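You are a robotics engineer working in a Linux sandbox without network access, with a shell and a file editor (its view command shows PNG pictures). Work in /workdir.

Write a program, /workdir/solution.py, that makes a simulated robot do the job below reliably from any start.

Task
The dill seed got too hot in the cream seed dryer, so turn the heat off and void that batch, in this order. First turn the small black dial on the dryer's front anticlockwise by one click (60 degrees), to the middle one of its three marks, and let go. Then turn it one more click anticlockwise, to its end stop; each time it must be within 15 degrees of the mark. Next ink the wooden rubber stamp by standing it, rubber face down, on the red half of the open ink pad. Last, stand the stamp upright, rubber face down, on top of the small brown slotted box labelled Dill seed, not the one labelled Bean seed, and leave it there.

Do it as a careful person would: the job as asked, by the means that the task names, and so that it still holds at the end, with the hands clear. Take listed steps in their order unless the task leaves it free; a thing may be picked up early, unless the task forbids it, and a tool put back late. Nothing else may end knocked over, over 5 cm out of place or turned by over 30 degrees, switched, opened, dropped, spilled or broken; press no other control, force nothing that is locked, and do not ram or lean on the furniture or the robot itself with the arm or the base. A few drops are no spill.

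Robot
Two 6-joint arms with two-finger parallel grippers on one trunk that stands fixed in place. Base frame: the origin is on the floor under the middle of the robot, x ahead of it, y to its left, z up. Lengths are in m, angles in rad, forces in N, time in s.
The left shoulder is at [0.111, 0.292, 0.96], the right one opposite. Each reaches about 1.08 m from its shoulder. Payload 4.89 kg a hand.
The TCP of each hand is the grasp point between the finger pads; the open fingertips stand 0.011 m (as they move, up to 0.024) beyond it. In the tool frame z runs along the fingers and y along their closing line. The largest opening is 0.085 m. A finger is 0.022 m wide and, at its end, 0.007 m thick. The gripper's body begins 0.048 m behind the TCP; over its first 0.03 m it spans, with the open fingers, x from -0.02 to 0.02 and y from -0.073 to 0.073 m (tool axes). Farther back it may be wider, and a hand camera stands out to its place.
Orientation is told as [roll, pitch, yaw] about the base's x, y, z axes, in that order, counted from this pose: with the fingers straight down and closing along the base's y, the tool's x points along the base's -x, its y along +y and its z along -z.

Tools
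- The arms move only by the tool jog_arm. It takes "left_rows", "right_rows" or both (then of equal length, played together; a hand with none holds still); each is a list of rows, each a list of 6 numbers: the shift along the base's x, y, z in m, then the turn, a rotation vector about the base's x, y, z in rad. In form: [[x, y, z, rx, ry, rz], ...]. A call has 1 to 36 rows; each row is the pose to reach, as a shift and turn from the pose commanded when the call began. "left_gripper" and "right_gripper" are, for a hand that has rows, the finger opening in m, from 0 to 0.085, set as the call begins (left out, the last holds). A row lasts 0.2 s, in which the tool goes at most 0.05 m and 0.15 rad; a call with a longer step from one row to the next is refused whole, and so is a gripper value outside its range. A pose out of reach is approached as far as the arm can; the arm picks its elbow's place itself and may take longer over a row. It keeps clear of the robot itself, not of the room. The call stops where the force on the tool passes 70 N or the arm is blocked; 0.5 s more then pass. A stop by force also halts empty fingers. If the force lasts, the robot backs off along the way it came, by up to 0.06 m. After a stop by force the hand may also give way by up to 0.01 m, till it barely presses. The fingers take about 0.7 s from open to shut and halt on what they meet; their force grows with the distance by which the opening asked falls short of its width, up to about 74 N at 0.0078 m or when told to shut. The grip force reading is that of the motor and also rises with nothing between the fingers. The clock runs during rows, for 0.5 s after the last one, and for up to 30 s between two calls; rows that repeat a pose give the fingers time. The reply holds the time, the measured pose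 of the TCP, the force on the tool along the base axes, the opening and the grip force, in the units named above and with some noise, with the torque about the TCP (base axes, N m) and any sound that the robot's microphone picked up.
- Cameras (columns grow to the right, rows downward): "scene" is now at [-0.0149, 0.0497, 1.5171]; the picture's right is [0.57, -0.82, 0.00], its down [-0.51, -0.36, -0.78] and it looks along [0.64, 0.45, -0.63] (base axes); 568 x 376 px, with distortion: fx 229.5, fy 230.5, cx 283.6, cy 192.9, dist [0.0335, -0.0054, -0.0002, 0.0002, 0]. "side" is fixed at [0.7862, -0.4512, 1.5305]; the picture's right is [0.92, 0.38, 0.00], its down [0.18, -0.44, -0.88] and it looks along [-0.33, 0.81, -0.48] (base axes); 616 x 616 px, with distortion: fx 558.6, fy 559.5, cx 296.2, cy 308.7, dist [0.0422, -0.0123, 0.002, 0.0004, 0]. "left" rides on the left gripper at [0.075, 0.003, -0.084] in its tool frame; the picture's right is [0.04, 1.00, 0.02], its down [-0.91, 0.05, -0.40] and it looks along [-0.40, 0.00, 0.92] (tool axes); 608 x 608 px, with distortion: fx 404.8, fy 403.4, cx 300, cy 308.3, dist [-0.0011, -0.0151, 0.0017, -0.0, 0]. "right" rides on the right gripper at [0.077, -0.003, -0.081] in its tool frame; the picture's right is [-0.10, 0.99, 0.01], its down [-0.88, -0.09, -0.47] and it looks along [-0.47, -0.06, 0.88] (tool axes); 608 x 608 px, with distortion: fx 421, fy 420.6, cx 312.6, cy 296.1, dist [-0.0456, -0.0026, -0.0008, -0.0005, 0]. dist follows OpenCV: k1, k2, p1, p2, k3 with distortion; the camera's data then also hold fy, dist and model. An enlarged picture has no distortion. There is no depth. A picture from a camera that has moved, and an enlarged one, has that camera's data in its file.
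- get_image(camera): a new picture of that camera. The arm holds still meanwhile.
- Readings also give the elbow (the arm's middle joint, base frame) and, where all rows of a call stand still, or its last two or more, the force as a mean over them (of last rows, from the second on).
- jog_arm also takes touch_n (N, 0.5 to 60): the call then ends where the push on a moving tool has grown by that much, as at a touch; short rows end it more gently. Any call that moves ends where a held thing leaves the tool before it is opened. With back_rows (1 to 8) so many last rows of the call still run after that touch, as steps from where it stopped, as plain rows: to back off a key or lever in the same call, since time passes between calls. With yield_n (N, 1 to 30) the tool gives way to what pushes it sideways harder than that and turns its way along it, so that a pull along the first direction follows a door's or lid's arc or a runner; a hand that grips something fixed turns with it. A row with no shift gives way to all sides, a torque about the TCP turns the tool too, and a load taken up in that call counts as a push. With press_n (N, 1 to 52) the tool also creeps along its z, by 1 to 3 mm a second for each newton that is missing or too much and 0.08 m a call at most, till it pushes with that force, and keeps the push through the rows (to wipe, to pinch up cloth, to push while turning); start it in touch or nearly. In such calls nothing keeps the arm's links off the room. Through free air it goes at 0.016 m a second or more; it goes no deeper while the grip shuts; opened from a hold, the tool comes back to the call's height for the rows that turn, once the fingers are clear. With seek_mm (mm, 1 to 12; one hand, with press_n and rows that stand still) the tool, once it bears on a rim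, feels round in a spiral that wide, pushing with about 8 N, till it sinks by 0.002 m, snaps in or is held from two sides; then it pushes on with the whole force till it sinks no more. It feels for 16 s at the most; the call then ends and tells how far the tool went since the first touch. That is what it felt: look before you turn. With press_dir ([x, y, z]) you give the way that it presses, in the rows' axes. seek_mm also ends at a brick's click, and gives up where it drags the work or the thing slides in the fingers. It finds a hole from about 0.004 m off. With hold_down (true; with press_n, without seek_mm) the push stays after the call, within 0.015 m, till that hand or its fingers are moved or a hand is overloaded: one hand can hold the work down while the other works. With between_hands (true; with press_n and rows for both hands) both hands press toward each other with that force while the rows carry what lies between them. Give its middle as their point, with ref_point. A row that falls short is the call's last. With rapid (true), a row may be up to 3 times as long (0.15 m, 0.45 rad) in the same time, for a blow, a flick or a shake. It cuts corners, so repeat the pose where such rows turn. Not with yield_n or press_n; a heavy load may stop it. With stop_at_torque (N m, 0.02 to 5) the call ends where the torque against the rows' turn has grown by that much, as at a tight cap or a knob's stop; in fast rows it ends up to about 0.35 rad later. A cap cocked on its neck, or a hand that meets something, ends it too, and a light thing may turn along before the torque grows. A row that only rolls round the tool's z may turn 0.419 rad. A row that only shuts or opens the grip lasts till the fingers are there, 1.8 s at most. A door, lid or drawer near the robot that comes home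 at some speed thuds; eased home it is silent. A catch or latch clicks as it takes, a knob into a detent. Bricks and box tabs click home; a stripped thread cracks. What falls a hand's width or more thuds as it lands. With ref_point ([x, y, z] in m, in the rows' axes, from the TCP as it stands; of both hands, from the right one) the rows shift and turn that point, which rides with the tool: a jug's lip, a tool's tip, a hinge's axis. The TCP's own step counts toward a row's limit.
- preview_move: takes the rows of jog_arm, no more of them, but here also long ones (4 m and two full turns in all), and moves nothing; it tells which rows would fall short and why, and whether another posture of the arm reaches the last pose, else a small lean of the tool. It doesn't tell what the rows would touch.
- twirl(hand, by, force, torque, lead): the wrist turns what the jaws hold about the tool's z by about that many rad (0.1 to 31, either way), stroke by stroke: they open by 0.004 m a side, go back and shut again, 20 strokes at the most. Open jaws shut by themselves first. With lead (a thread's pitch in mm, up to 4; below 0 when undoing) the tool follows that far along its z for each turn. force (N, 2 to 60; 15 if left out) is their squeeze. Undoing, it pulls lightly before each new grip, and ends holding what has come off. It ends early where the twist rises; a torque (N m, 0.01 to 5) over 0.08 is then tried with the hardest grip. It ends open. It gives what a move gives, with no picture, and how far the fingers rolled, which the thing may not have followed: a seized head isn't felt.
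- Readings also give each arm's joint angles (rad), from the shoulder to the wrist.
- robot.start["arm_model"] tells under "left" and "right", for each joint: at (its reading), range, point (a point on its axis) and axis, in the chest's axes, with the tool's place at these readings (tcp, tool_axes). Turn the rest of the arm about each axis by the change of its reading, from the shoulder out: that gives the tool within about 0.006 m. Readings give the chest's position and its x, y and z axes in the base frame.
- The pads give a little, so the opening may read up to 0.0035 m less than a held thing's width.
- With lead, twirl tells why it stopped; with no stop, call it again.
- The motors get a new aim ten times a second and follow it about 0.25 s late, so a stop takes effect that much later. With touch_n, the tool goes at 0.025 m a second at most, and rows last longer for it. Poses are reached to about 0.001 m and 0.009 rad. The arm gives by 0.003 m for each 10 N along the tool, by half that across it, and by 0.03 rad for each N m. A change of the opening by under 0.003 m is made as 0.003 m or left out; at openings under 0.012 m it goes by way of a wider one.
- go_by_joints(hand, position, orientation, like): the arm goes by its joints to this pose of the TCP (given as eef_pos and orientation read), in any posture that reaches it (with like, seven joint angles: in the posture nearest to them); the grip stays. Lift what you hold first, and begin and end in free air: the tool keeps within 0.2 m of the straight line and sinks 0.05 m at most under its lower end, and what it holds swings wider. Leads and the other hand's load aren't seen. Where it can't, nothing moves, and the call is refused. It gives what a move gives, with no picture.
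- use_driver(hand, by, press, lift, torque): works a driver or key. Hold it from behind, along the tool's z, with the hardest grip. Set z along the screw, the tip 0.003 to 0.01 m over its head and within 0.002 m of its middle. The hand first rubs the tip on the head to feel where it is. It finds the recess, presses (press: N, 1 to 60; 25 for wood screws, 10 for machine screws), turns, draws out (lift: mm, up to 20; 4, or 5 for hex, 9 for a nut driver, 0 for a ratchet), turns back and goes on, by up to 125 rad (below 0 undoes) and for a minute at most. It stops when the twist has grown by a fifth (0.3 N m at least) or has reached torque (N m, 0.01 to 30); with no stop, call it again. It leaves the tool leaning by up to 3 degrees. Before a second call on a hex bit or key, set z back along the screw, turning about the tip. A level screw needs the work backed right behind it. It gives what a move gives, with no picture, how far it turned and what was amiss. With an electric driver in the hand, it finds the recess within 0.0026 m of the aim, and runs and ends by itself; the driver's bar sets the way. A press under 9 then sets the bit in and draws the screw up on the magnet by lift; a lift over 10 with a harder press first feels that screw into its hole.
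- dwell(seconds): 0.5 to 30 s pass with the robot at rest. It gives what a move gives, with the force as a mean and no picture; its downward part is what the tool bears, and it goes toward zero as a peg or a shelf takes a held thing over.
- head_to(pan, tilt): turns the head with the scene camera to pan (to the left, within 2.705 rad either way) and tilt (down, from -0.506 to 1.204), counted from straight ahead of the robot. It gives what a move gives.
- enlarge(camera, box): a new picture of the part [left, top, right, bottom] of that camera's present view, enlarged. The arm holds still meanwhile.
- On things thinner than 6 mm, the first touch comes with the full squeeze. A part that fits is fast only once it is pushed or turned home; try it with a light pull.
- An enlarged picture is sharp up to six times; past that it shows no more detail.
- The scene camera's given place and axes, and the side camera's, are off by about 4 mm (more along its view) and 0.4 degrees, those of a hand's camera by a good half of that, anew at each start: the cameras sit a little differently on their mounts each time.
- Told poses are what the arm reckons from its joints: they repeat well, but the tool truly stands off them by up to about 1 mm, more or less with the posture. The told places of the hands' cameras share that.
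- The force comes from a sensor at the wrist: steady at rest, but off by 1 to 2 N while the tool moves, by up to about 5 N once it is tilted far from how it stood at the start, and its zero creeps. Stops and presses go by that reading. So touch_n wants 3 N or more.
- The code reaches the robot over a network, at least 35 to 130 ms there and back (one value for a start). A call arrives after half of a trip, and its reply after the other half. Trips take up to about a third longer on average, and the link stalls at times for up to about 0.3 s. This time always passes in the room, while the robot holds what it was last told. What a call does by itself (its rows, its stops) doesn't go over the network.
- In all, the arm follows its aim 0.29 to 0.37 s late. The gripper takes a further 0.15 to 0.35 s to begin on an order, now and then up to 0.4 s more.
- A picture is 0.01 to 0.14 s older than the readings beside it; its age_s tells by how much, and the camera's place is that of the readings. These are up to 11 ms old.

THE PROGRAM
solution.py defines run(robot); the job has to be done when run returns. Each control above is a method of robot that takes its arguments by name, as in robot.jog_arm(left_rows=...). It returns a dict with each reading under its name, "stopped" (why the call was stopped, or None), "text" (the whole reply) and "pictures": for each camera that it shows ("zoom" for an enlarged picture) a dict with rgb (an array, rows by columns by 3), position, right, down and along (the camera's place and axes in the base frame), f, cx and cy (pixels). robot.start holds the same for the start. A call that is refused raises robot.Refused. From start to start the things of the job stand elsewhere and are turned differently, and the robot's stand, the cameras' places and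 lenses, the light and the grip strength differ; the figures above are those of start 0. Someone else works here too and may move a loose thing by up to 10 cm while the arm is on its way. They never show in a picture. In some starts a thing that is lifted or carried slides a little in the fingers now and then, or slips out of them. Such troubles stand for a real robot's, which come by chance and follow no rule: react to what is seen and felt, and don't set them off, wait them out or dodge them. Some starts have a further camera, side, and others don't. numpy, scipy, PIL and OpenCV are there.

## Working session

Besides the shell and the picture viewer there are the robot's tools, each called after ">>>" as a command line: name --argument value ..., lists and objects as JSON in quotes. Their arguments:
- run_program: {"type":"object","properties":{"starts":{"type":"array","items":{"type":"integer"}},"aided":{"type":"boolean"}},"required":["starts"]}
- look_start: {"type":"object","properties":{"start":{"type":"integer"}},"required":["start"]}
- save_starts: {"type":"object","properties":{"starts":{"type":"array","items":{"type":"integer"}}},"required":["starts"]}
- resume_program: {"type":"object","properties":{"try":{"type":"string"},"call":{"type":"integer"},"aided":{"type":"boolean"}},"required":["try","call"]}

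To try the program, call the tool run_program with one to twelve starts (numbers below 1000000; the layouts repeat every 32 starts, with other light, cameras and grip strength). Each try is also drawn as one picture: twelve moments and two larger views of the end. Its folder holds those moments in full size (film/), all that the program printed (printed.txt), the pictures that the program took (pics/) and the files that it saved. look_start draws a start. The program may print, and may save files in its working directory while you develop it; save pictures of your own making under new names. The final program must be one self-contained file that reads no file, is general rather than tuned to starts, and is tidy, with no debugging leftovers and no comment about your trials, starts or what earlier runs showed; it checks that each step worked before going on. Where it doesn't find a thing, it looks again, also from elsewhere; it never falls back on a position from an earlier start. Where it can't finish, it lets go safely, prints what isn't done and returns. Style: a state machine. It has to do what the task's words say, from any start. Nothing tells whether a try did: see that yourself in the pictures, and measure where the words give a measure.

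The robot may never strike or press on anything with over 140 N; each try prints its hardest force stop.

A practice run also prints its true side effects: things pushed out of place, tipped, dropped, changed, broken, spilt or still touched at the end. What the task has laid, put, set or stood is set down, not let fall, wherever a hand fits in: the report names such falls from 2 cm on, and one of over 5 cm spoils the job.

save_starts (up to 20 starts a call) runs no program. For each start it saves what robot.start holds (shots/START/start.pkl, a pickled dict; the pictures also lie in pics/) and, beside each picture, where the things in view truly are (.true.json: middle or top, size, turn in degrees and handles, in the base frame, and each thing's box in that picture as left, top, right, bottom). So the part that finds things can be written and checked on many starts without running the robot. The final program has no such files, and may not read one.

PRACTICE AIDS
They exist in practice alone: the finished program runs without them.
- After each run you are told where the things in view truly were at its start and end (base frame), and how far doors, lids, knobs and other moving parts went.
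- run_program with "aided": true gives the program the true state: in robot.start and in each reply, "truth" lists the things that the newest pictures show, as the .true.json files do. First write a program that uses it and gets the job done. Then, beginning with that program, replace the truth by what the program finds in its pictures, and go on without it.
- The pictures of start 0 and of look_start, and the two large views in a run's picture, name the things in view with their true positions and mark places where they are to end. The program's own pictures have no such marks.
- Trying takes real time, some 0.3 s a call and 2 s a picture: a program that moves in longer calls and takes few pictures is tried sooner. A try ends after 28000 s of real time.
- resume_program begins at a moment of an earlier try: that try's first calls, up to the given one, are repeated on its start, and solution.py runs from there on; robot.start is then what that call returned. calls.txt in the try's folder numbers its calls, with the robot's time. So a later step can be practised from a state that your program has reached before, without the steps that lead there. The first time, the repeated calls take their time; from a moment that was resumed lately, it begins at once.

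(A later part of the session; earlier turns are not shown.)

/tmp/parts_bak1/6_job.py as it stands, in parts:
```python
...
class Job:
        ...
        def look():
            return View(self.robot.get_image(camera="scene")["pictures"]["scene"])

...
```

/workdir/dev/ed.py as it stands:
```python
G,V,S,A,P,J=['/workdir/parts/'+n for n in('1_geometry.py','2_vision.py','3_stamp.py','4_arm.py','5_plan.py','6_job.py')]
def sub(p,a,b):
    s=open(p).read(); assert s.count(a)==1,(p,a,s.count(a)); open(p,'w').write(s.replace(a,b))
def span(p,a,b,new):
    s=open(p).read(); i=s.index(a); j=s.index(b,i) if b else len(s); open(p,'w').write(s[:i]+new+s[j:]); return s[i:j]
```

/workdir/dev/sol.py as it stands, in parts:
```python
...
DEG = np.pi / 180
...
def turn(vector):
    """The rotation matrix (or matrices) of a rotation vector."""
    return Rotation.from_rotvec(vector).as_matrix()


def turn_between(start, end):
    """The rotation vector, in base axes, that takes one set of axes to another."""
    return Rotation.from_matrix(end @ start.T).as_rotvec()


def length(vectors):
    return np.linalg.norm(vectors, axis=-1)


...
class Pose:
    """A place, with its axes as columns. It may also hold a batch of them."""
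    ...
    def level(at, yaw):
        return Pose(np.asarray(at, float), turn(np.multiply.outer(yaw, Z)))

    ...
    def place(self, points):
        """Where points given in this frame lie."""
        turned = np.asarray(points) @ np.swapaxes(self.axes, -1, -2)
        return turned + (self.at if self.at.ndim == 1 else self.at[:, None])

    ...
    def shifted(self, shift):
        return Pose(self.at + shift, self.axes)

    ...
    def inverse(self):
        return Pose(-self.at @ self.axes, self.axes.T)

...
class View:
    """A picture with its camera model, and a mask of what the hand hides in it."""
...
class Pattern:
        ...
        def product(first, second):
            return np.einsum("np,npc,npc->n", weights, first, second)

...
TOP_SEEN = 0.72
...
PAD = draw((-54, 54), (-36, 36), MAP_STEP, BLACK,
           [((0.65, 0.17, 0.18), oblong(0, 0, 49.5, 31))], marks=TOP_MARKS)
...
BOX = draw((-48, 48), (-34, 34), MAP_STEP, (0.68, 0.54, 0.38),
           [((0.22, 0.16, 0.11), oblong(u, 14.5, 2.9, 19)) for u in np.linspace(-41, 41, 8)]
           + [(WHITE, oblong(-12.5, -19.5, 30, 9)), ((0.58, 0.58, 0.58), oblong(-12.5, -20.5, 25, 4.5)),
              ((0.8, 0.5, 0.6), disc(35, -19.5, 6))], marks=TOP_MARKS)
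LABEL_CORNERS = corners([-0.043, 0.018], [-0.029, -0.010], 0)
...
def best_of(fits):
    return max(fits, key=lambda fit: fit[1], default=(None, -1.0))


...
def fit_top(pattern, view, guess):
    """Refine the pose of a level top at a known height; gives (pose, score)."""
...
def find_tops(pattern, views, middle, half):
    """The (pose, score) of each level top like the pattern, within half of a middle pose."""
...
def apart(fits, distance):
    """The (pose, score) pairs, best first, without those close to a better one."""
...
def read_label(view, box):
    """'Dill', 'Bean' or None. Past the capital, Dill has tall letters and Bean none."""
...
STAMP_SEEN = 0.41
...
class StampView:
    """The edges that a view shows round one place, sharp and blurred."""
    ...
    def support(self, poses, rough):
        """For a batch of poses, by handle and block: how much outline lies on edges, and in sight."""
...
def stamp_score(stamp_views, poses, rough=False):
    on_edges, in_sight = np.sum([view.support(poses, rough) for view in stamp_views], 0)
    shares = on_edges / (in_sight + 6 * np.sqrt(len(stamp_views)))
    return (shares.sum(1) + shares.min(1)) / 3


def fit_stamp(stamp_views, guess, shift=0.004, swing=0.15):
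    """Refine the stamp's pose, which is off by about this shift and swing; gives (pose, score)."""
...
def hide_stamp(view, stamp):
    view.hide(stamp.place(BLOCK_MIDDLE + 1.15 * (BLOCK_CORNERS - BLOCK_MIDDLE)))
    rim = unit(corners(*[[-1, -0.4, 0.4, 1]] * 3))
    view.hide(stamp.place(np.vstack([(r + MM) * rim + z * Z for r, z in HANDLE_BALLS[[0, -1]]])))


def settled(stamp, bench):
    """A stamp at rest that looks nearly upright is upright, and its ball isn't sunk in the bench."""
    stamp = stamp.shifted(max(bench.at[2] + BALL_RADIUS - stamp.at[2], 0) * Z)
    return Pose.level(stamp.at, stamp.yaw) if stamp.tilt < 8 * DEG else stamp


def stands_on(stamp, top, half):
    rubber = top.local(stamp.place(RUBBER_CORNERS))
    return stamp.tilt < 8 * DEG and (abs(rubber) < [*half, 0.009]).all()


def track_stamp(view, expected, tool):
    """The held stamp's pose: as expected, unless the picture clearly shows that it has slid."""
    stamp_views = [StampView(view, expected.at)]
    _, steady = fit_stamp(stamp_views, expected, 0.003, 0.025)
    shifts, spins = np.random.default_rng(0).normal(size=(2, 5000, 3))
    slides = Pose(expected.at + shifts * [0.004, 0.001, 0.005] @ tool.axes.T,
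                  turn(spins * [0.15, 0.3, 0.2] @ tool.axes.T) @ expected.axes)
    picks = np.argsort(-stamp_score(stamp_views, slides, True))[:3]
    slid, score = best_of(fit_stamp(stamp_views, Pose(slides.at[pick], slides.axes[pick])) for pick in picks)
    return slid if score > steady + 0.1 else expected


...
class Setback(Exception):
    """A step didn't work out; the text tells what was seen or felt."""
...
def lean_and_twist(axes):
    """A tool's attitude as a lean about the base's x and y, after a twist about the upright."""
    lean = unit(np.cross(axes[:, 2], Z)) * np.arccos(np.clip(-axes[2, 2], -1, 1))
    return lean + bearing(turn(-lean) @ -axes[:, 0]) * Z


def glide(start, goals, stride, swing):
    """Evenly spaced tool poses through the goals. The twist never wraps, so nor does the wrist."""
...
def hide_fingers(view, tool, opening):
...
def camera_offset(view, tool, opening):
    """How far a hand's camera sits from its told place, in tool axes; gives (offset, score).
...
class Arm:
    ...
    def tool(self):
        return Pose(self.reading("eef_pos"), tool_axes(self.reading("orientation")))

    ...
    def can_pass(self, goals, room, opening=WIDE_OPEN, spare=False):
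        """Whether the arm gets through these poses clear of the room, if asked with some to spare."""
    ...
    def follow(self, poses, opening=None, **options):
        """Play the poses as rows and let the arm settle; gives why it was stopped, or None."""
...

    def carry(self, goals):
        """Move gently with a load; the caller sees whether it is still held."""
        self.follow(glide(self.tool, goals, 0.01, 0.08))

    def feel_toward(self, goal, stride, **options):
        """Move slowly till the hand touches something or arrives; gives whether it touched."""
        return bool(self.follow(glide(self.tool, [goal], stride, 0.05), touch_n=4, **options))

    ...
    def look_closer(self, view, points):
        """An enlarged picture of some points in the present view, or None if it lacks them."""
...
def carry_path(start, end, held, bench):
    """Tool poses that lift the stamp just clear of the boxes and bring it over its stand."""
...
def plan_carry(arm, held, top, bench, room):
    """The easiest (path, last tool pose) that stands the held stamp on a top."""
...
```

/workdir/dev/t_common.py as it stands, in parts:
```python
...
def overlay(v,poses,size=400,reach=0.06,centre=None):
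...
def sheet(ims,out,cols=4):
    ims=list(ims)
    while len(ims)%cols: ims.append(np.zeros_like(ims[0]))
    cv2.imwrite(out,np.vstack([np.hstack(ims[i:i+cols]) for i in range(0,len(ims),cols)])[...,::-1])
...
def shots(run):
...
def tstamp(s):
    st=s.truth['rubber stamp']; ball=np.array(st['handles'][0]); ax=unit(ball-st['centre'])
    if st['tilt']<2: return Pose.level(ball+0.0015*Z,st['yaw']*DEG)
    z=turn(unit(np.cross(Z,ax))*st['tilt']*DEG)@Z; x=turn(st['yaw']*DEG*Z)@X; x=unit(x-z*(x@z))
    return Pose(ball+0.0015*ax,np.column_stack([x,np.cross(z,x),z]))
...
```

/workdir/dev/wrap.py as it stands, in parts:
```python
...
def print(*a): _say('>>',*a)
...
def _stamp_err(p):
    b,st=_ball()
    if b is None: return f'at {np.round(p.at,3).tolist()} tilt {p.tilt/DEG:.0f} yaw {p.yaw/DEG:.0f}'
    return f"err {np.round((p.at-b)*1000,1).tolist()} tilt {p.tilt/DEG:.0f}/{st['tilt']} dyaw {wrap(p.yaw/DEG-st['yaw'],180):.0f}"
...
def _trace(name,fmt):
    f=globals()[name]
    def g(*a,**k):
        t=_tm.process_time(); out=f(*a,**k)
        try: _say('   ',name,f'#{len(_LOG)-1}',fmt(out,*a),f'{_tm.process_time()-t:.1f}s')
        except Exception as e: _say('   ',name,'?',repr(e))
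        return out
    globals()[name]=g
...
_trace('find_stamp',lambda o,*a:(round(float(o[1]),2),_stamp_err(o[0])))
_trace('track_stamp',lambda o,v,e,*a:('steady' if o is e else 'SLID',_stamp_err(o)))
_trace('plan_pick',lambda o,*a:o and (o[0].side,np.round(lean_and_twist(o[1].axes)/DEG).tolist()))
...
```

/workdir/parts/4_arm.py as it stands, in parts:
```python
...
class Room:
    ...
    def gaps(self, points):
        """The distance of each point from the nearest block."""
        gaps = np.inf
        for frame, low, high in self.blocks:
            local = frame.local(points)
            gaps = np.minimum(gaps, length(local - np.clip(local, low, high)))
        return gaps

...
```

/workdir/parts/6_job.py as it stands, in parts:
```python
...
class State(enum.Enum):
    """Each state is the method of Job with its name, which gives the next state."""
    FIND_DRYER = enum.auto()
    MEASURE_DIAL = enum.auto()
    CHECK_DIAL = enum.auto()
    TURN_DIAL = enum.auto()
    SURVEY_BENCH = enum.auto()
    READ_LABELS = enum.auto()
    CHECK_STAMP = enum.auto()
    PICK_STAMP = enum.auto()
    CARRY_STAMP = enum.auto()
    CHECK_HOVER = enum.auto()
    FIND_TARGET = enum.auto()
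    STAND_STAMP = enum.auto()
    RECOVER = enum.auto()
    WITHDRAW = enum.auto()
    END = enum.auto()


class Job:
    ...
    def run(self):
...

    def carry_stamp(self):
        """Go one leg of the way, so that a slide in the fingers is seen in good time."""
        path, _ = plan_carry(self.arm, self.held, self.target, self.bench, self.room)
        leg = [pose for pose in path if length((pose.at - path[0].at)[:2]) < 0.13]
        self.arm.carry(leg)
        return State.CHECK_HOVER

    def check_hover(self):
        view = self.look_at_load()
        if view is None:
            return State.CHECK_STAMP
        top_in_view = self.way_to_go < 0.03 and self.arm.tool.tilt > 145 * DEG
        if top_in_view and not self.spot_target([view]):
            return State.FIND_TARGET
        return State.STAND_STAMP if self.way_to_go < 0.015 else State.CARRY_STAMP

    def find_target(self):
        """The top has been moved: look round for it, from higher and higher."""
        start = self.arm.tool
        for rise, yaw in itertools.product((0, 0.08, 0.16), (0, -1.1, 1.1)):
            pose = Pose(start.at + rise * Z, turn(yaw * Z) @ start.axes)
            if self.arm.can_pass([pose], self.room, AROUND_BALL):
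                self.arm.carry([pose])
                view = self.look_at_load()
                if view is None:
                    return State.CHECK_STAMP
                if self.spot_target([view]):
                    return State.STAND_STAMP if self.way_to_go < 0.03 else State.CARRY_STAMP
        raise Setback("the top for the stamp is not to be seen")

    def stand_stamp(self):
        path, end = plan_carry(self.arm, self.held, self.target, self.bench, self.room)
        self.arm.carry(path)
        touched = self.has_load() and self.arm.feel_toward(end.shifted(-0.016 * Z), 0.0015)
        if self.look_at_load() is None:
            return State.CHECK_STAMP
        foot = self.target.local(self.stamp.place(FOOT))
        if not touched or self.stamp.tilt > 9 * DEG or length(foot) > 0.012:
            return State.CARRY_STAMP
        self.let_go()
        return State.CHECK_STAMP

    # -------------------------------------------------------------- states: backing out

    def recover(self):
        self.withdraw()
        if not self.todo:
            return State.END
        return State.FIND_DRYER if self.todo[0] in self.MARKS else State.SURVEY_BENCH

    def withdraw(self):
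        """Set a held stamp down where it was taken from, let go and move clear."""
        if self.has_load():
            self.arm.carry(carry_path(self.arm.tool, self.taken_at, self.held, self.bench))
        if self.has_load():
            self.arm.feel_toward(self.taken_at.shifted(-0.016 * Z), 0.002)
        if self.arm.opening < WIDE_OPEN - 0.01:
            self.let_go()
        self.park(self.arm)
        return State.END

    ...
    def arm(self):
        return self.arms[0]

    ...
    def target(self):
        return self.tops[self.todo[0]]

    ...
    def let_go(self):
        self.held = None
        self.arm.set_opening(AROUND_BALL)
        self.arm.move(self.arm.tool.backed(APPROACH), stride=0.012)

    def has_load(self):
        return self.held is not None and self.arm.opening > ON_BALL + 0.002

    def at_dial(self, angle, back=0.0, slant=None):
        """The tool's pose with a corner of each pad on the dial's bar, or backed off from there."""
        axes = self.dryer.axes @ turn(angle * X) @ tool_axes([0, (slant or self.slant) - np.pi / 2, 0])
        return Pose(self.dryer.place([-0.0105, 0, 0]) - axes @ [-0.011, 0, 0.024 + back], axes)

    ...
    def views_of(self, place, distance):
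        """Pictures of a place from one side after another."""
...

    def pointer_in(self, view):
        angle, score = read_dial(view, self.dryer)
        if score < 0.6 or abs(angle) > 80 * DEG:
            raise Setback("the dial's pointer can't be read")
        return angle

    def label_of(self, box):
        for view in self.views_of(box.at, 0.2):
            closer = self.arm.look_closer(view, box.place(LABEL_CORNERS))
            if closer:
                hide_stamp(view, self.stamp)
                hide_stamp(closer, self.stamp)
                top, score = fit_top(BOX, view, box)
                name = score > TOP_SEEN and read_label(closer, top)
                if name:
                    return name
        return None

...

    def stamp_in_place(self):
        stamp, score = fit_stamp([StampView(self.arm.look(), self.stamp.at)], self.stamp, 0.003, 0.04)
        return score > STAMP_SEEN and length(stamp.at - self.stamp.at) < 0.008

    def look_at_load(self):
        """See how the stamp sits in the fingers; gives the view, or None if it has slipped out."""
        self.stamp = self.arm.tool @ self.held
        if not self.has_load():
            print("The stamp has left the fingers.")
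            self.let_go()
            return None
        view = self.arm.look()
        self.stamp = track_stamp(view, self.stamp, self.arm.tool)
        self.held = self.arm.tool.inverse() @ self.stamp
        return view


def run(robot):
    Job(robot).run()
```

>>> run_program --starts '[48,47,17,33,4,68,71,77,83,105]'

```text
start 48: the program ran to its end; ended at 0 s after 1 calls; force stops 0; side effects: none; picture: runs/009_start48/film.png
truly, at the start (base frame, m): seed dryer heat dial middle [0.252, 0.777, 1.108], turned to 60.0 degrees (shut -60.0, open 60.0); rubber stamp middle [0.631, 0.35, 0.895], turned 35.0 degrees; ink pad top [0.677, 0.177, 0.87], turned 41.0 degrees; seed drying box middle [0.546, 0.41, 0.871], turned -73.0 degrees; seed dryer start key middle [0.395, 0.63, 1.108], slid to -0.0 (shut 0.0, open 0.003); seed dryer door middle [0.336, 0.708, 0.968], turned to 0.0 degrees (shut 0.0, open 100.0); seed dryer middle [0.434, 0.802, 0.998], turned -47.0 degrees
truly, at the end (base frame, m): seed dryer heat dial middle [0.252, 0.777, 1.108], turned to 60.0 degrees (shut -60.0, open 60.0); rubber stamp middle [0.631, 0.35, 0.895], turned 35.0 degrees; ink pad top [0.677, 0.177, 0.87], turned 41.0 degrees; seed drying box middle [0.546, 0.41, 0.871], turned -73.0 degrees; seed dryer start key middle [0.395, 0.63, 1.108], slid to -0.0 (shut 0.0, open 0.003); seed dryer door middle [0.336, 0.708, 0.968], turned to 0.0 degrees (shut 0.0, open 100.0); seed dryer middle [0.434, 0.802, 0.998], turned -47.0 degrees
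truly, parts that move: seed dryer heat dial turns from -60 (shut) to 60 (open) degrees: 60 at the start, 60 to 60 on the way, 60 at the end; seed dryer start key slides from 0 (shut) to 3 (open) mm: -0 at the start, -0 to -0 on the way, -0 at the end; seed dryer door turns from 0 (shut) to 100 (open) degrees: 0 at the start, 0 to 0 on the way, 0 at the end
 return f(self,*a)
  File "solution.py", line 1032, in find_dryer
    for view in self.room_views():
                ~~~~~~~~~~~~~~~^^
  File "solution.py", line 1298, in room_views
    if arm.can_pass([pose], self.room):
       ~~~~~~~~~~~~^^^^^^^^^^^^^^^^^^^
  File "solution.py", line 834, in can_pass
    if room.gaps(np.linspace(joints[:-1], joints[1:], 6)).min() < LINK_RADIUS:
       ^^^^^^^^^^^^^^^^^^^^^^^^^^^^^^^^^^^^^^^^^^^^^^^^^^^^^^
AttributeError: 'float' object has no attribute 'min'
 cpu 2

start 47: the program ran to its end; ended at 250 s after 89 calls; force stops 0; side effects: none; picture: runs/009_start47/film.png
truly, at the start (base frame, m): seed dryer heat dial middle [0.837, 0.319, 1.108], turned to 60.0 degrees (shut -60.0, open 60.0); rubber stamp middle [0.676, -0.247, 0.895], turned 100.0 degrees; ink pad top [0.683, -0.401, 0.87], turned 58.0 degrees; seed drying box middle [0.714, -0.118, 0.871], turned -107.0 degrees
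truly, at the end (base frame, m): seed dryer heat dial middle [0.837, 0.319, 1.108], turned to -59.6 degrees (shut -60.0, open 60.0); rubber stamp middle [0.715, -0.118, 0.925], turned 74.0 degrees; ink pad top [0.683, -0.401, 0.87], turned 58.0 degrees; seed drying box middle [0.714, -0.118, 0.871], turned -107.0 degrees
truly, parts that move: seed dryer heat dial turns from -60 (shut) to 60 (open) degrees: 60 at the start, -59.6 to 60 on the way, -59.6 at the end; seed dryer start key slides from 0 (shut) to 3 (open) mm: -0 at the start, -0 to -0 on the way, -0 at the end; seed dryer door turns from 0 (shut) to 100 (open) degrees: 0 at the start, 0 to 0 on the way, 0 at the end; disc polisher start key slides from 0 (shut) to 3 (open) mm: -0 at the start, -0 to -0 on the way, -0 at the end; disc polisher lid turns from 0 (shut) to 95 (open) degrees: -0 at the start, -0 to -0 on the way, -0 at the end; tape eraser erase key slides from 0 (shut) to 3 (open) mm: -0 at the start, -0 to -0 on the way, -0 at the end; badge press arm turns from 0 (shut) to 32 (open) degrees: -0 at the start, -0 to -0 on the way, -0 at the end
The job is done. cpu 102

start 17: the program ran to its end; ended at 217 s after 89 calls; force stops 0; side effects: none; picture: runs/009_start17/film.png
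truly, at the start (base frame, m): seed dryer heat dial middle [0.388, 0.773, 1.105], turned to 60.0 degrees (shut -60.0, open 60.0); rubber stamp middle [0.662, 0.263, 0.892], turned 115.0 degrees; ink pad top [0.8, 0.178, 0.867], turned -60.0 degrees; seed drying box middle [0.608, 0.392, 0.868], turned -137.0 degrees; seed dryer start key middle [0.523, 0.618, 1.105], slid to -0.0 (shut 0.0, open 0.003); flashlight middle [0.433, 0.635, 0.958], turned 39.0 degrees; seed dryer door middle [0.468, 0.7, 0.966], turned to 0.0 degrees (shut 0.0, open 100.0)
truly, at the end (base frame, m): seed dryer heat dial middle [0.388, 0.773, 1.105], turned to -59.5 degrees (shut -60.0, open 60.0); rubber stamp middle [0.607, 0.393, 0.922], turned 44.0 degrees; ink pad top [0.8, 0.178, 0.867], turned -60.0 degrees; seed drying box middle [0.608, 0.392, 0.868], turned -137.0 degrees; seed dryer start key middle [0.523, 0.618, 1.105], slid to -0.0 (shut 0.0, open 0.003); flashlight middle [0.433, 0.635, 0.958], turned 39.0 degrees; seed dryer door middle [0.468, 0.7, 0.966], turned to 0.0 degrees (shut 0.0, open 100.0); seed dryer middle [0.571, 0.788, 0.996], turned -51.0 degrees
truly, parts that move: seed dryer heat dial turns from -60 (shut) to 60 (open) degrees: 60 at the start, -59.5 to 60 on the way, -59.5 at the end; seed dryer start key slides from 0 (shut) to 3 (open) mm: -0 at the start, -0 to -0 on the way, -0 at the end; seed dryer door turns from 0 (shut) to 100 (open) degrees: 0 at the start, 0 to 0 on the way, 0 at the end; disc polisher start key slides from 0 (shut) to 3 (open) mm: -0 at the start, -0 to -0 on the way, -0 at the end; disc polisher lid turns from 0 (shut) to 95 (open) degrees: -0 at the start, -0 to -0 on the way, -0 at the end; tape eraser erase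 key slides from 0 (shut) to 3 (open) mm: -0 at the start, -0 to -0 on the way, -0 at the end; badge press arm turns from 0 (shut) to 32 (open) degrees: -0 at the start, -0 to -0 on the way, -0 at the end
The job is done. cpu 75

start 33: the program ran to its end; ended at 259 s after 95 calls; force stops 0; side effects: none; picture: runs/009_start33/film.png
truly, at the start (base frame, m): seed dryer heat dial middle [0.702, 0.489, 1.119], turned to 60.0 degrees (shut -60.0, open 60.0); rubber stamp middle [0.724, 0.007, 0.906], turned -166.0 degrees; ink pad top [0.685, -0.184, 0.881], turned -74.0 degrees; seed drying box middle [0.649, 0.275, 0.882], turned 30.0 degrees
truly, at the end (base frame, m): seed dryer heat dial middle [0.702, 0.489, 1.119], turned to -60.0 degrees (shut -60.0, open 60.0); rubber stamp middle [0.649, 0.274, 0.936], turned -151.0 degrees; ink pad top [0.685, -0.184, 0.881], turned -74.0 degrees; seed drying box middle [0.649, 0.275, 0.882], turned 30.0 degrees
truly, parts that move: seed dryer heat dial turns from -60 (shut) to 60 (open) degrees: 60 at the start, -60 to 60 on the way, -60 at the end; seed dryer start key slides from 0 (shut) to 3 (open) mm: -0 at the start, -0 to -0 on the way, -0 at the end; seed dryer door turns from 0 (shut) to 100 (open) degrees: 0 at the start, 0 to 0 on the way, 0 at the end; disc polisher start key slides from 0 (shut) to 3 (open) mm: -0 at the start, -0 to -0 on the way, -0 at the end; disc polisher lid turns from 0 (shut) to 95 (open) degrees: -0 at the start, -0 to -0 on the way, -0 at the end; tape eraser erase key slides from 0 (shut) to 3 (open) mm: -0 at the start, -0 to -0 on the way, -0 at the end
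The job is done. cpu 107

start 4: the program ran to its end; ended at 232 s after 89 calls; force stops 0; side effects: none; picture: runs/009_start4/film.png
truly, at the start (base frame, m): seed dryer heat dial middle [0.734, 0.42, 1.11], turned to 60.0 degrees (shut -60.0, open 60.0); rubber stamp middle [0.667, -0.235, 0.897], turned -85.0 degrees; ink pad top [0.821, -0.31, 0.872], turned 99.0 degrees; seed drying box middle [0.716, -0.079, 0.873], turned -108.0 degrees; seed dryer start key middle [0.762, 0.217, 1.11], slid to -0.0 (shut 0.0, open 0.003)
truly, at the end (base frame, m): seed dryer heat dial middle [0.734, 0.42, 1.11], turned to -60.0 degrees (shut -60.0, open 60.0); rubber stamp middle [0.716, -0.079, 0.927], turned -108.0 degrees; ink pad top [0.821, -0.31, 0.872], turned 99.0 degrees; seed drying box middle [0.716, -0.079, 0.873], turned -108.0 degrees
truly, parts that move: seed dryer heat dial turns from -60 (shut) to 60 (open) degrees: 60 at the start, -60 to 60 on the way, -60 at the end; seed dryer start key slides from 0 (shut) to 3 (open) mm: -0 at the start, -0 to -0 on the way, -0 at the end; seed dryer door turns from 0 (shut) to 100 (open) degrees: 0 at the start, 0 to 0 on the way, 0 at the end; disc polisher start key slides from 0 (shut) to 3 (open) mm: -0 at the start, -0 to -0 on the way, -0 at the end; disc polisher lid turns from 0 (shut) to 95 (open) degrees: -0 at the start, -0 to -0 on the way, -0 at the end; tape eraser erase key slides from 0 (shut) to 3 (open) mm: -0 at the start, -0 to -0 on the way, -0 at the end; badge press arm turns from 0 (shut) to 32 (open) degrees: -0 at the start, -0 to -0 on the way, -0 at the end
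The job is done. cpu 84

start 68: the program ran to its end; ended at 219 s after 89 calls; force stops 0; side effects: none; picture: runs/009_start68/film.png
truly, at the start (base frame, m): seed dryer heat dial middle [0.734, 0.42, 1.11], turned to 60.0 degrees (shut -60.0, open 60.0); rubber stamp middle [0.667, -0.235, 0.897], turned -85.0 degrees; ink pad top [0.821, -0.31, 0.872], turned 99.0 degrees; seed drying box middle [0.716, -0.079, 0.873], turned -108.0 degrees
truly, at the end (base frame, m): seed dryer heat dial middle [0.734, 0.42, 1.11], turned to -59.7 degrees (shut -60.0, open 60.0); rubber stamp middle [0.714, -0.08, 0.927], turned -110.0 degrees; ink pad top [0.821, -0.311, 0.872], turned 99.0 degrees; seed drying box middle [0.716, -0.079, 0.873], turned -108.0 degrees
truly, parts that move: seed dryer heat dial turns from -60 (shut) to 60 (open) degrees: 60 at the start, -59.7 to 60 on the way, -59.7 at the end; seed dryer start key slides from 0 (shut) to 3 (open) mm: -0 at the start, -0 to -0 on the way, -0 at the end; seed dryer door turns from 0 (shut) to 100 (open) degrees: 0 at the start, 0 to 0 on the way, 0 at the end; disc polisher start key slides from 0 (shut) to 3 (open) mm: -0 at the start, -0 to -0 on the way, -0 at the end; disc polisher lid turns from 0 (shut) to 95 (open) degrees: -0 at the start, -0 to -0 on the way, -0 at the end; tape eraser erase key slides from 0 (shut) to 3 (open) mm: -0 at the start, -0 to -0 on the way, -0 at the end; badge press arm turns from 0 (shut) to 32 (open) degrees: -0 at the start, -0 to -0 on the way, -0 at the end
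The job is done. cpu 77

start 71: the program ran to its end; ended at 771 s after 318 calls; force stops 0; side effects: none; picture: runs/009_start71/film.png
truly, at the start (base frame, m): seed dryer heat dial middle [0.788, 0.404, 1.111], turned to 60.0 degrees (shut -60.0, open 60.0); rubber stamp middle [0.665, -0.122, 0.898], turned -77.0 degrees; ink pad top [0.812, -0.215, 0.873], turned 79.0 degrees; seed drying box middle [0.738, -0.063, 0.874], turned -100.0 degrees; seed dryer start key middle [0.797, 0.199, 1.111], slid to -0.0 (shut 0.0, open 0.003)
truly, at the end (base frame, m): seed dryer heat dial middle [0.788, 0.404, 1.111], turned to -60.0 degrees (shut -60.0, open 60.0); rubber stamp middle [0.812, -0.208, 0.912], turned -90.0 degrees; ink pad top [0.813, -0.215, 0.873], turned 79.0 degrees; seed drying box middle [0.738, -0.063, 0.874], turned -100.0 degrees
truly, parts that move: seed dryer heat dial turns from -60 (shut) to 60 (open) degrees: 60 at the start, -60 to 60 on the way, -60 at the end; seed dryer start key slides from 0 (shut) to 3 (open) mm: -0 at the start, -0 to -0 on the way, -0 at the end; seed dryer door turns from 0 (shut) to 100 (open) degrees: 0 at the start, 0 to 0 on the way, 0 at the end; disc polisher start key slides from 0 (shut) to 3 (open) mm: -0 at the start, -0 to -0 on the way, -0 at the end; disc polisher lid turns from 0 (shut) to 95 (open) degrees: -0 at the start, -0 to -0 on the way, -0 at the end; tape eraser erase key slides from 0 (shut) to 3 (open) mm: -0 at the start, -0 to -0 on the way, -0 at the end; badge press arm turns from 0 (shut) to 32 (open) degrees: -0 at the start, -0 to -0 on the way, -0 at the end
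Not done: stand the stamp on the Dill seed box cpu 144

start 77: the program ran to its end; ended at 243 s after 85 calls; force stops 0; side effects: none; picture: runs/009_start77/film.png
truly, at the start (base frame, m): seed dryer heat dial middle [0.763, 0.398, 1.116], turned to 60.0 degrees (shut -60.0, open 60.0); rubber stamp middle [0.701, -0.176, 0.903], turned -165.0 degrees; ink pad top [0.738, -0.28, 0.878], turned 110.0 degrees; seed drying box middle [0.716, -0.067, 0.879], turned -165.0 degrees
truly, at the end (base frame, m): seed dryer heat dial middle [0.763, 0.398, 1.116], turned to -60.0 degrees (shut -60.0, open 60.0); rubber stamp middle [0.716, -0.067, 0.933], turned -166.0 degrees; ink pad top [0.738, -0.28, 0.878], turned 110.0 degrees; seed drying box middle [0.716, -0.067, 0.879], turned -165.0 degrees
truly, parts that move: seed dryer heat dial turns from -60 (shut) to 60 (open) degrees: 60 at the start, -60 to 60 on the way, -60 at the end; seed dryer start key slides from 0 (shut) to 3 (open) mm: -0 at the start, -0 to -0 on the way, -0 at the end; seed dryer door turns from 0 (shut) to 100 (open) degrees: 0 at the start, 0 to 0 on the way, 0 at the end; disc polisher start key slides from 0 (shut) to 3 (open) mm: -0 at the start, -0 to -0 on the way, -0 at the end; disc polisher lid turns from 0 (shut) to 95 (open) degrees: -0 at the start, -0 to -0 on the way, -0 at the end; tape eraser erase key slides from 0 (shut) to 3 (open) mm: -0 at the start, -0 to -0 on the way, -0 at the end; badge press arm turns from 0 (shut) to 32 (open) degrees: -0 at the start, -0 to -0 on the way, -0 at the end
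The job is done. cpu 101

start 83: the program ran to its end; ended at 240 s after 91 calls; force stops 0; side effects: none; picture: runs/009_start83/film.png
truly, at the start (base frame, m): seed dryer heat dial middle [0.274, 0.84, 1.106], turned to 60.0 degrees (shut -60.0, open 60.0); rubber stamp middle [0.677, 0.442, 0.893], turned 156.0 degrees; ink pad top [0.699, 0.201, 0.868], turned -34.0 degrees; seed drying box middle [0.578, 0.509, 0.869], turned 148.0 degrees; seed dryer start key middle [0.422, 0.698, 1.106], slid to -0.0 (shut 0.0, open 0.003); seed drying box middle [0.448, 0.555, 0.869], turned -45.0 degrees; seed dryer door middle [0.36, 0.774, 0.966], turned to 0.0 degrees (shut 0.0, open 100.0)
truly, at the end (base frame, m): seed dryer heat dial middle [0.274, 0.84, 1.106], turned to -60.0 degrees (shut -60.0, open 60.0); rubber stamp middle [0.578, 0.509, 0.923], turned 147.0 degrees; ink pad top [0.699, 0.201, 0.868], turned -34.0 degrees; seed drying box middle [0.579, 0.509, 0.869], turned 148.0 degrees; seed dryer start key middle [0.422, 0.698, 1.106], slid to -0.0 (shut 0.0, open 0.003); seed dryer door middle [0.36, 0.774, 0.966], turned to 0.0 degrees (shut 0.0, open 100.0); seed drying box middle [0.448, 0.555, 0.869], turned -45.0 degrees; seed dryer middle [0.455, 0.871, 0.996], turned -45.0 degrees
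truly, parts that move: seed dryer heat dial turns from -60 (shut) to 60 (open) degrees: 60 at the start, -60 to 60 on the way, -60 at the end; seed dryer start key slides from 0 (shut) to 3 (open) mm: -0 at the start, -0 to -0 on the way, -0 at the end; seed dryer door turns from 0 (shut) to 100 (open) degrees: 0 at the start, 0 to 0 on the way, 0 at the end; disc polisher start key slides from 0 (shut) to 3 (open) mm: -0 at the start, -0 to -0 on the way, -0 at the end; disc polisher lid turns from 0 (shut) to 95 (open) degrees: -0 at the start, -0 to -0 on the way, -0 at the end; tape eraser erase key slides from 0 (shut) to 3 (open) mm: -0 at the start, -0 to -0 on the way, -0 at the end; badge press arm turns from 0 (shut) to 32 (open) degrees: -0 at the start, -0 to -0 on the way, -0 at the end
The job is done. cpu 99

start 105: the program ran to its end; ended at 238 s after 89 calls; force stops 0; side effects: none; picture: runs/009_start105/film.png
truly, at the start (base frame, m): seed dryer heat dial middle [0.717, 0.391, 1.113], turned to 60.0 degrees (shut -60.0, open 60.0); rubber stamp middle [0.665, -0.208, 0.9], turned 44.0 degrees; ink pad top [0.685, -0.367, 0.875], turned -78.0 degrees; seed drying box middle [0.66, -0.056, 0.876], turned -9.0 degrees
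truly, at the end (base frame, m): seed dryer heat dial middle [0.717, 0.391, 1.113], turned to -59.8 degrees (shut -60.0, open 60.0); rubber stamp middle [0.659, -0.056, 0.93], turned 172.0 degrees; ink pad top [0.685, -0.367, 0.876], turned -78.0 degrees; seed drying box middle [0.661, -0.055, 0.876], turned -9.0 degrees
truly, parts that move: seed dryer heat dial turns from -60 (shut) to 60 (open) degrees: 60 at the start, -59.8 to 60 on the way, -59.8 at the end; seed dryer start key slides from 0 (shut) to 3 (open) mm: -0 at the start, -0 to -0 on the way, -0 at the end; seed dryer door turns from 0 (shut) to 100 (open) degrees: 0 at the start, 0 to 0 on the way, 0 at the end; disc polisher start key slides from 0 (shut) to 3 (open) mm: -0 at the start, -0 to -0 on the way, -0 at the end; disc polisher lid turns from 0 (shut) to 95 (open) degrees: -0 at the start, -0 to -0 on the way, -0 at the end; tape eraser erase key slides from 0 (shut) to 3 (open) mm: -0 at the start, -0 to -0 on the way, -0 at the end
The job is done. cpu 88
```

```bash
cd /workdir && sed -i 's/        gaps = np.inf$/        gaps = np.full(points.shape[:-1], np.inf)/' parts/4_arm.py && sed -n '/^PICK_STAMP/,$p' runs/009_start71/trace.txt | cut -c1-120 | sed 's/ F .*//' | head -52
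```

```text
PICK_STAMP #45 right t 111.4 op 0.0852 0.1
    plan_pick #45 ('right', [0.0, 0.0, 12.0]) 0.8s
    stamp_in_place #47 (True, 0.56, 'at [0.666, -0.122, 0.918] tilt 0 yaw 102')
    stamp_in_place #49 (True, 0.57, 'at [0.665, -0.122, 0.918] tilt 2 yaw 102')
CARRY_STAMP #50 right t 124.5 op 0.0312 42.7
CHECK_HOVER #51 right t 129.1 op 0.0312 43.6
    track_stamp #52 ('steady', 'at [0.751, -0.178, 0.967] tilt 0 yaw 89') 0.8s
CARRY_STAMP #52 right t 129.1 op 0.0312 43.6
CHECK_HOVER #53 right t 132.9 op 0.0312 43.9
    track_stamp #54 ('steady', 'at [0.81, -0.214, 0.967] tilt 0 yaw 79') 0.7s
    find_tops #54 ('pad', [(0.82, [0.811, -0.215, 0.874])]) 1.2s
    spot_target #54 (True, 0.94, [0.811, -0.215, 0.874])
STAND_STAMP #54 right t 132.9 op 0.0312 43.9
   stop: stopped in row 27 (right hand): the force on the tool changed by as much as was asked; the
    track_stamp #57 ('steady', 'at [0.811, -0.215, 0.933] tilt 0 yaw 79') 0.8s
CHECK_STAMP #59 right t 147.4 op 0.052 0.1
    find_stamp #65 (0.65, 'at [0.811, -0.215, 0.933] tilt 0 yaw 83') 6.2s
    find_tops #65 ('pad', [(0.82, [0.811, -0.215, 0.874])]) 3.8s
    spot_target #65 (True, 0.94, [0.811, -0.215, 0.874])
>> Done: ink the stamp on the pad.
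PICK_STAMP #65 right t 155.1 op 0.0852 0.0
    plan_pick #65 ('right', [0.0, 0.0, 8.0]) 0.7s
    stamp_in_place #67 (True, 0.56, 'at [0.813, -0.215, 0.932] tilt 2 yaw 83')
    stamp_in_place #69 (True, 0.58, 'at [0.811, -0.215, 0.935] tilt 1 yaw 84')
CARRY_STAMP #70 right t 175.2 op 0.0312 42.9
CHECK_HOVER #71 right t 179.5 op 0.0312 43.2
    track_stamp #72 ('steady', 'at [0.766, -0.123, 0.967] tilt 0 yaw 81') 0.7s
CARRY_STAMP #72 right t 179.5 op 0.0312 43.2
CHECK_HOVER #73 right t 183.3 op 0.0312 43.6
    track_stamp #74 ('steady', 'at [0.737, -0.064, 0.967] tilt 0 yaw 80') 0.8s
    find_tops #74 ('box', [(0.88, [0.714, 0.077, 0.89]), (0.83, [0.737, -0.063, 0.89])]) 1.9s
    spot_target #74 (True, 0.95, [0.737, -0.063, 0.89])
STAND_STAMP #74 right t 183.3 op 0.0312 43.6
   stop: stopped in row 17 (right hand): the force on the tool changed by as much as was asked; the
    track_stamp #77 ('SLID', 'at [0.74, -0.063, 0.945] tilt 59 yaw 89') 0.7s
CARRY_STAMP #77 right t 191.8 op 0.0312 42.7
CHECK_HOVER #79 right t 204.8 op 0.0312 44.6
    track_stamp #80 ('SLID', 'at [0.736, -0.065, 0.958] tilt 9 yaw -92') 0.8s
STAND_STAMP #80 right t 204.8 op 0.0312 44.6
    track_stamp #83 ('SLID', 'at [0.738, -0.063, 0.93] tilt 14 yaw -100') 0.7s
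CARRY_STAMP #83 right t 214.0 op 0.0312 44.2
CHECK_HOVER #84 right t 217.7 op 0.0312 44.1
    track_stamp #85 ('steady', 'at [0.737, -0.063, 0.967] tilt 0 yaw -100') 0.8s
STAND_STAMP #85 right t 217.7 op 0.0312 44.1
    track_stamp #88 ('SLID', 'at [0.739, -0.062, 0.932] tilt 8 yaw -100') 0.7s
CARRY_STAMP #88 right t 225.5 op 0.0308 44.7
CHECK_HOVER #89 right t 228.8 op 0.0312 44.3
    track_stamp #90 ('SLID', 'at [0.736, -0.066, 0.966] tilt 7 yaw -95') 0.8s
STAND_STAMP #90 right t 228.8 op 0.0312 44.3
    track_stamp #94 ('SLID', 'at [0.735, -0.065, 0.934] tilt 17 yaw 48') 0.8s
CARRY_STAMP #94 right t 250.8 op 0.0308 43.3
CHECK_HOVER #95 right t 256.0 op 0.0308 43.5
```

```bash
cd /workdir && cat > dev/t3.py <<'E'
from t_common import *
S=shots('009_start71'); ims=[]
s=S[65]; off,_=camera_offset(View(s.pic),s.tool,s.opening); print(off*1000)
def vw(s):
    v=View(s.pic); v.camera=v.camera.shifted(s.tool.axes@off); hide_fingers(v,s.tool,s.opening); return v
held=S[69].tool.inverse()@Pose.level([0.811,-0.215,0.933],83*DEG)
for i in(74,77,80,83):
    s=S[i]; v=vw(s); e=s.tool@held; p=track_stamp(v,e,s.tool); sv=[StampView(v,e.at)]
    q,st=fit_stamp(sv,e,0.003,0.025)
    f=lambda p:[np.round(x,1).tolist() for x in sv[0].support(Pose(p.at[None],p.axes[None]),False)]
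    print(i,round(float(st),2),f(q),round(float(fit_stamp(sv,p)[1]),2),f(p))
    ims.append(overlay(v,[q,p],450))
sheet(ims,'/tmp/a.png',4)
E
cd dev && OMP_NUM_THREADS=1 python3 t3.py
```

```text
[3.5 0.4 0.5]
74 0.55 [[[11.9, 19.8]], [[15.9, 26.3]]] 0.57 [[[8.4, 15.0]], [[15.3, 26.4]]]
77 0.43 [[[12.5, 12.8]], [[17.1, 25.3]]] 0.59 [[[11.1, 11.4]], [[14.0, 11.7]]]
80 0.48 [[[12.6, 17.4]], [[17.2, 25.3]]] 0.55 [[[1.8, 3.5]], [[15.4, 26.4]]]
83 0.45 [[[12.1, 16.2]], [[17.7, 25.0]]] 0.56 [[[12.1, 19.6]], [[17.4, 23.1]]]
```

View /tmp/a.png

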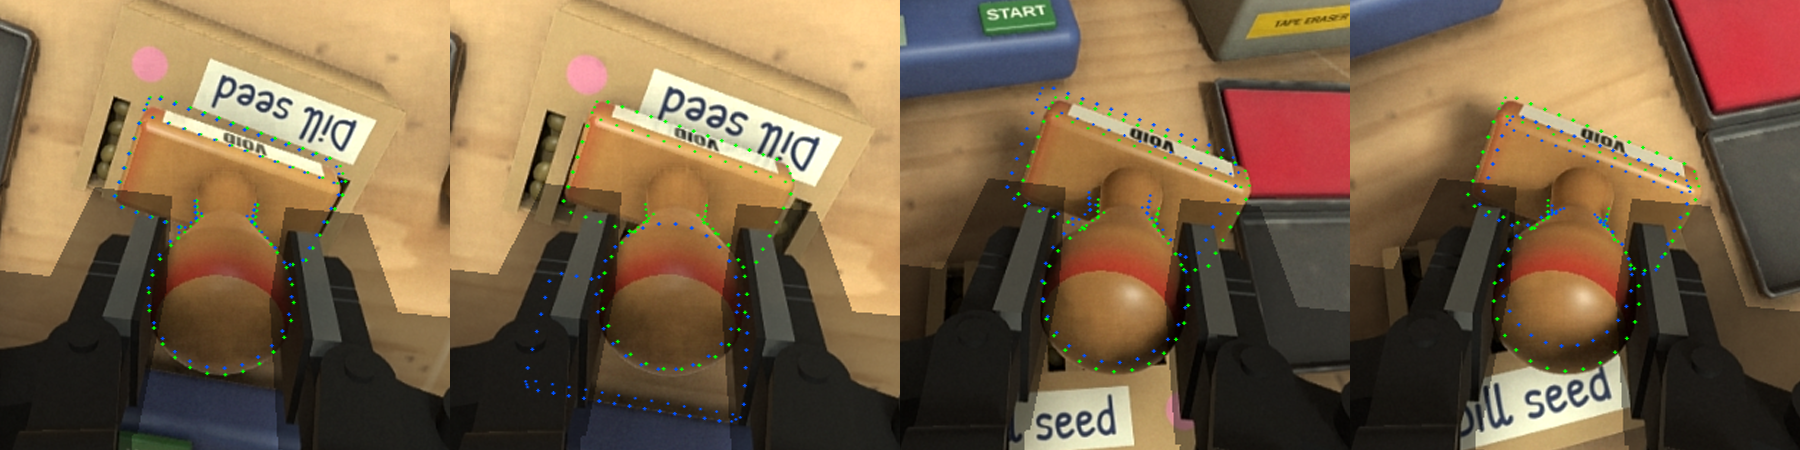

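```bash
cd /workdir/dev && python3 - <<'E'
from ed import *
span(S,'def track_stamp',None,'''def slide_in(views, held):
    """The held stamp's new pose if the views clearly show one, else None; all in the tool's frame."""
    stamp_views = [StampView(view, held.at) for view in views]
    _, steady = fit_stamp(stamp_views, held, 0.003, 0.04)
    shifts, spins = np.random.default_rng(0).normal(size=(2, 5000, 3))
    slides = Pose(held.at + shifts * [0.003, 0.001, 0.004], turn(spins * [0.15, 0.35, 0.2]) @ held.axes)
    picks = np.argsort(-stamp_score(stamp_views, slides, True))[:3]
    slid, score = best_of(fit_stamp(stamp_views, Pose(slides.at[pick], slides.axes[pick])) for pick in picks)
    return slid if score > max(steady + 0.1, STAMP_SEEN) else None


''')
sub(S,'if stamp.tilt < 8 * DEG else stamp','if stamp.tilt < 12 * DEG else stamp')
sub(S,'return stamp.tilt < 8 * DEG and (abs','return stamp.tilt < DEG and (abs')
sub(J,'    CHECK_HOVER = enum.auto()','    CHECK_LOAD = enum.auto()')
span(J,'    def carry_stamp(self)','    # -------------------------------------------------------------- states: backing out','''    def carry_stamp(self):
        """Go one leg of the way, so that a slide in the fingers is seen in good time."""
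        path, _ = plan_carry(self.arm, self.held, self.target, self.bench, self.room)
        self.carry([pose for pose in path if length((pose.at - path[0].at)[:2]) < 0.13])
        return State.CHECK_LOAD

    def check_load(self):
        """A slide counts only if it shows against several backgrounds."""
        views = []
        for view in self.views_with_load([0], [0, -0.4, 0.4]):
            view.camera = self.arm.tool.inverse() @ view.camera
            views.append(view)
            slid = slide_in(views, self.held)
            if not slid:
                break
        if views and slid:
            print("The stamp has slid in the fingers.")
            self.held, self.stamp = slid, self.arm.tool @ slid
        return State.FIND_TARGET if self.way_to_go < 0.03 else State.CARRY_STAMP

    def find_target(self):
        """See that the top is under the stamp, or look round for it from higher and higher."""
        if length(lean_and_twist(self.arm.tool.axes)[:2]) > 35 * DEG:
            return State.STAND_STAMP  # the camera can't see below, so the touch has to tell
        for view in self.views_with_load([0, 0.08, 0.16], [0, -1.1, 1.1]):
            if self.spot_target([view]):
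                return State.STAND_STAMP if self.way_to_go < 0.03 else State.CARRY_STAMP
        raise Setback("the top for the stamp is not to be seen")

    def stand_stamp(self):
        path, end = plan_carry(self.arm, self.held, self.target, self.bench, self.room)
        self.carry(path)
        touched = self.arm.feel_toward(end.shifted(-0.02 * Z), 0.0015)
        self.note_load()
        self.spot_target([self.arm.look()])
        if self.way_to_go > 0.015:
            return State.CARRY_STAMP
        if not touched or self.arm.tool.at[2] > end.at[2] + 0.014:
            raise Setback("the stamp didn't come to rest on the top")
        self.let_go()
        return State.CHECK_STAMP

''')
span(J,'''        if self.has_load():
            self.arm.carry(carry_path''','        if self.arm.opening < WIDE','''        if self.has_load():
            self.arm.carry(carry_path(self.arm.tool, self.taken_at, self.held, self.bench))
        if self.has_load():
            self.arm.feel_toward(self.taken_at.shifted(-0.04 * Z), 0.002)
''')
sub(J,'''    def at_dial(self''','''    def note_load(self):
        if not self.has_load():
            raise Setback("the stamp has slipped out of the fingers")
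        self.stamp = self.arm.tool @ self.held

    def carry(self, goals):
        stopped = self.arm.carry(goals)
        self.note_load()
        if stopped:
            raise Setback(f"the stamp didn't get there ({stopped})")

    def at_dial(self''')
span(A,'    def carry(self','    def feel_toward','''    def carry(self, goals):
        """Move gently with a load; gives why it was stopped, or None."""
        return self.follow(glide(self.tool, goals, 0.01, 0.08))

''')
span(J,'    def label_of(self','    def stamp_in_place','''    def label_in(self, view, box):
        closer = self.arm.look_closer(view, box.place(LABEL_CORNERS))
        if closer is None:
            return None
        hide_stamp(closer, self.stamp)
        return read_label(closer, box)

    def label_of(self, box):
        for view in self.views_of(box.at, 0.2):
            hide_stamp(view, self.stamp)
            top, score = fit_top(BOX, view, box)
            name = score > TOP_SEEN and self.label_in(view, top)
            if name:
                return name
        return None

    def spot_target(self, views):
        """Find the top for the stamp again; gives whether it is seen. A box elsewhere has to read Dill."""
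        for view in views:
            hide_stamp(view, self.stamp)
        pattern = PAD if self.inking else BOX
        unmoved, score = best_of(fit_top(pattern, view, self.target) for view in views)
        fits = [(unmoved, score + 0.1), *find_tops(pattern, views, self.target, np.array([0.13, 0.13]))]
        for top, score in apart(fits, 0.065):
            if score < TOP_SEEN or any(length(top.at - box.at) < 0.03 for box in self.other_boxes):
                continue
            if self.inking or length(top.at - self.target.at) < 0.04 or self.label_in(views[-1], top) == "Dill":
                self.tops[self.todo[0]] = top
                return True
        return False

''')
span(J,'\n    def look_at_load','\n\ndef run(robot)','')
sub(J,'''    def pointer_in(self''','''    def views_with_load(self, rises, twists):
        """Pictures from the hand that holds the stamp, raised and twisted by so much."""
        start = self.arm.tool
        for rise, twist in itertools.product(rises, twists):
            pose = Pose(start.at + rise * Z, turn(twist * Z) @ start.axes)
            if not rise and not twist:
                yield self.arm.look()
            elif self.arm.can_pass([pose], self.room, self.arm.opening):
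                self.carry([pose])
                yield self.arm.look()

    def pointer_in(self''')
sub(J,'        if views and slid:','        if slid:')
s=open('wrap.py').read()
s=s.replace("_trace('track_stamp',lambda o,v,e,*a:('steady' if o is e else 'SLID',_stamp_err(o)))","_trace('slide_in',lambda o,v,e:('SLID' if o else 'steady',_stamp_err(_JOB[0].arm.tool@(o or e))))"); open('wrap.py','w').write(s)
E
cat > t_slide.py <<'E'
from t_common import *
def test(run,cal,grip,st,groups):
    S=shots(run); s=S[cal]; off,_=camera_offset(View(s.pic),s.tool,s.opening)
    def vw(s):
        v=View(s.pic); v.camera=v.camera.shifted(s.tool.axes@off); hide_fingers(v,s.tool,s.opening); v.camera=s.tool.inverse()@v.camera; return v
    held=S[grip].tool.inverse()@(st or tstamp(S[grip])); held.at[1]=0
    d=lambda p:(p.at*1000,turn_between(held.axes,p.axes)/DEG)
    for g in groups:
        p=slide_in([vw(S[i]) for i in g],held)
        print(run,g,*(d(p) if p else['steady']),'| true',*(d(S[g[-1]].tool.inverse()@tstamp(S[g[-1]])) if st is None else['-']))
test('009_start71',65,69,Pose.level([0.811,-0.215,0.933],83*DEG),[[72],[74],[77],[80],[83],[77,80],[83,74],[77,80,83]])
test('008_start47',45,49,None,[[52],[54],[54,58],[54,58,62]])
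test('007_start1',65,69,Pose.level([0.685,-0.185,0.942],106*DEG),[[72],[78],[100],[100,104],[128]])
E
OMP_NUM_THREADS=1 python3 t_slide.py; tail -12 ../parts/6_job.py
```

```text
009_start71 [72] steady | true -
009_start71 [74] steady | true -
009_start71 [77] steady | true -
009_start71 [80] steady | true -
009_start71 [83] steady | true -
009_start71 [77, 80] [-3.   0.5 13.6] [-1.1 -6.4 -1.3] | true -
009_start71 [83, 74] steady | true -
009_start71 [77, 80, 83] steady | true -
008_start47 [52] [-2.2  0.5 -5.3] [-12.9  -3.7  -6.9] | true [-2.7 -0.9 -7.9] [-12.9  -0.8  -7.5]
008_start47 [54] [-0.9  0.3 -7.1] [-12.9  -3.9  -6.3] | true [-2.7 -0.3 -7.6] [-13.   -0.3  -5.1]
008_start47 [54, 58] [-1.   0.4 -7.1] [-12.7  -3.9  -6.8] | true [-2.4 -0.6 -7.6] [-13.4   0.3  -5.2]
008_start47 [54, 58, 62] [-1.6  0.4 -6.7] [-12.8  -4.   -6.7] | true [-3.  -0.1 -7.6] [-11.8  -1.3  -5.1]
007_start1 [72] steady | true -
007_start1 [78] [-1.1  0.8  9.8] [7.2 1.3 1.9] | true -
007_start1 [100] [-3.8 -0.3 16.2] [10.8 -2.4  1.7] | true -
007_start1 [100, 104] [-1.2  0.2  9.8] [10.6 -2.   0.8] | true -
007_start1 [128] [-3.1 -0.5 10.9] [15.1  2.4  2.6] | true -
            if self.inking or length(top.at - self.target.at) < 0.04 or self.label_in(views[-1], top) == "Dill":
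                self.tops[self.todo[0]] = top
                return True
        return False

    def stamp_in_place(self):
        stamp, score = fit_stamp([StampView(self.arm.look(), self.stamp.at)], self.stamp, 0.003, 0.04)
        return score > STAMP_SEEN and length(stamp.at - self.stamp.at) < 0.008


def run(robot):
    Job(robot).run()
```

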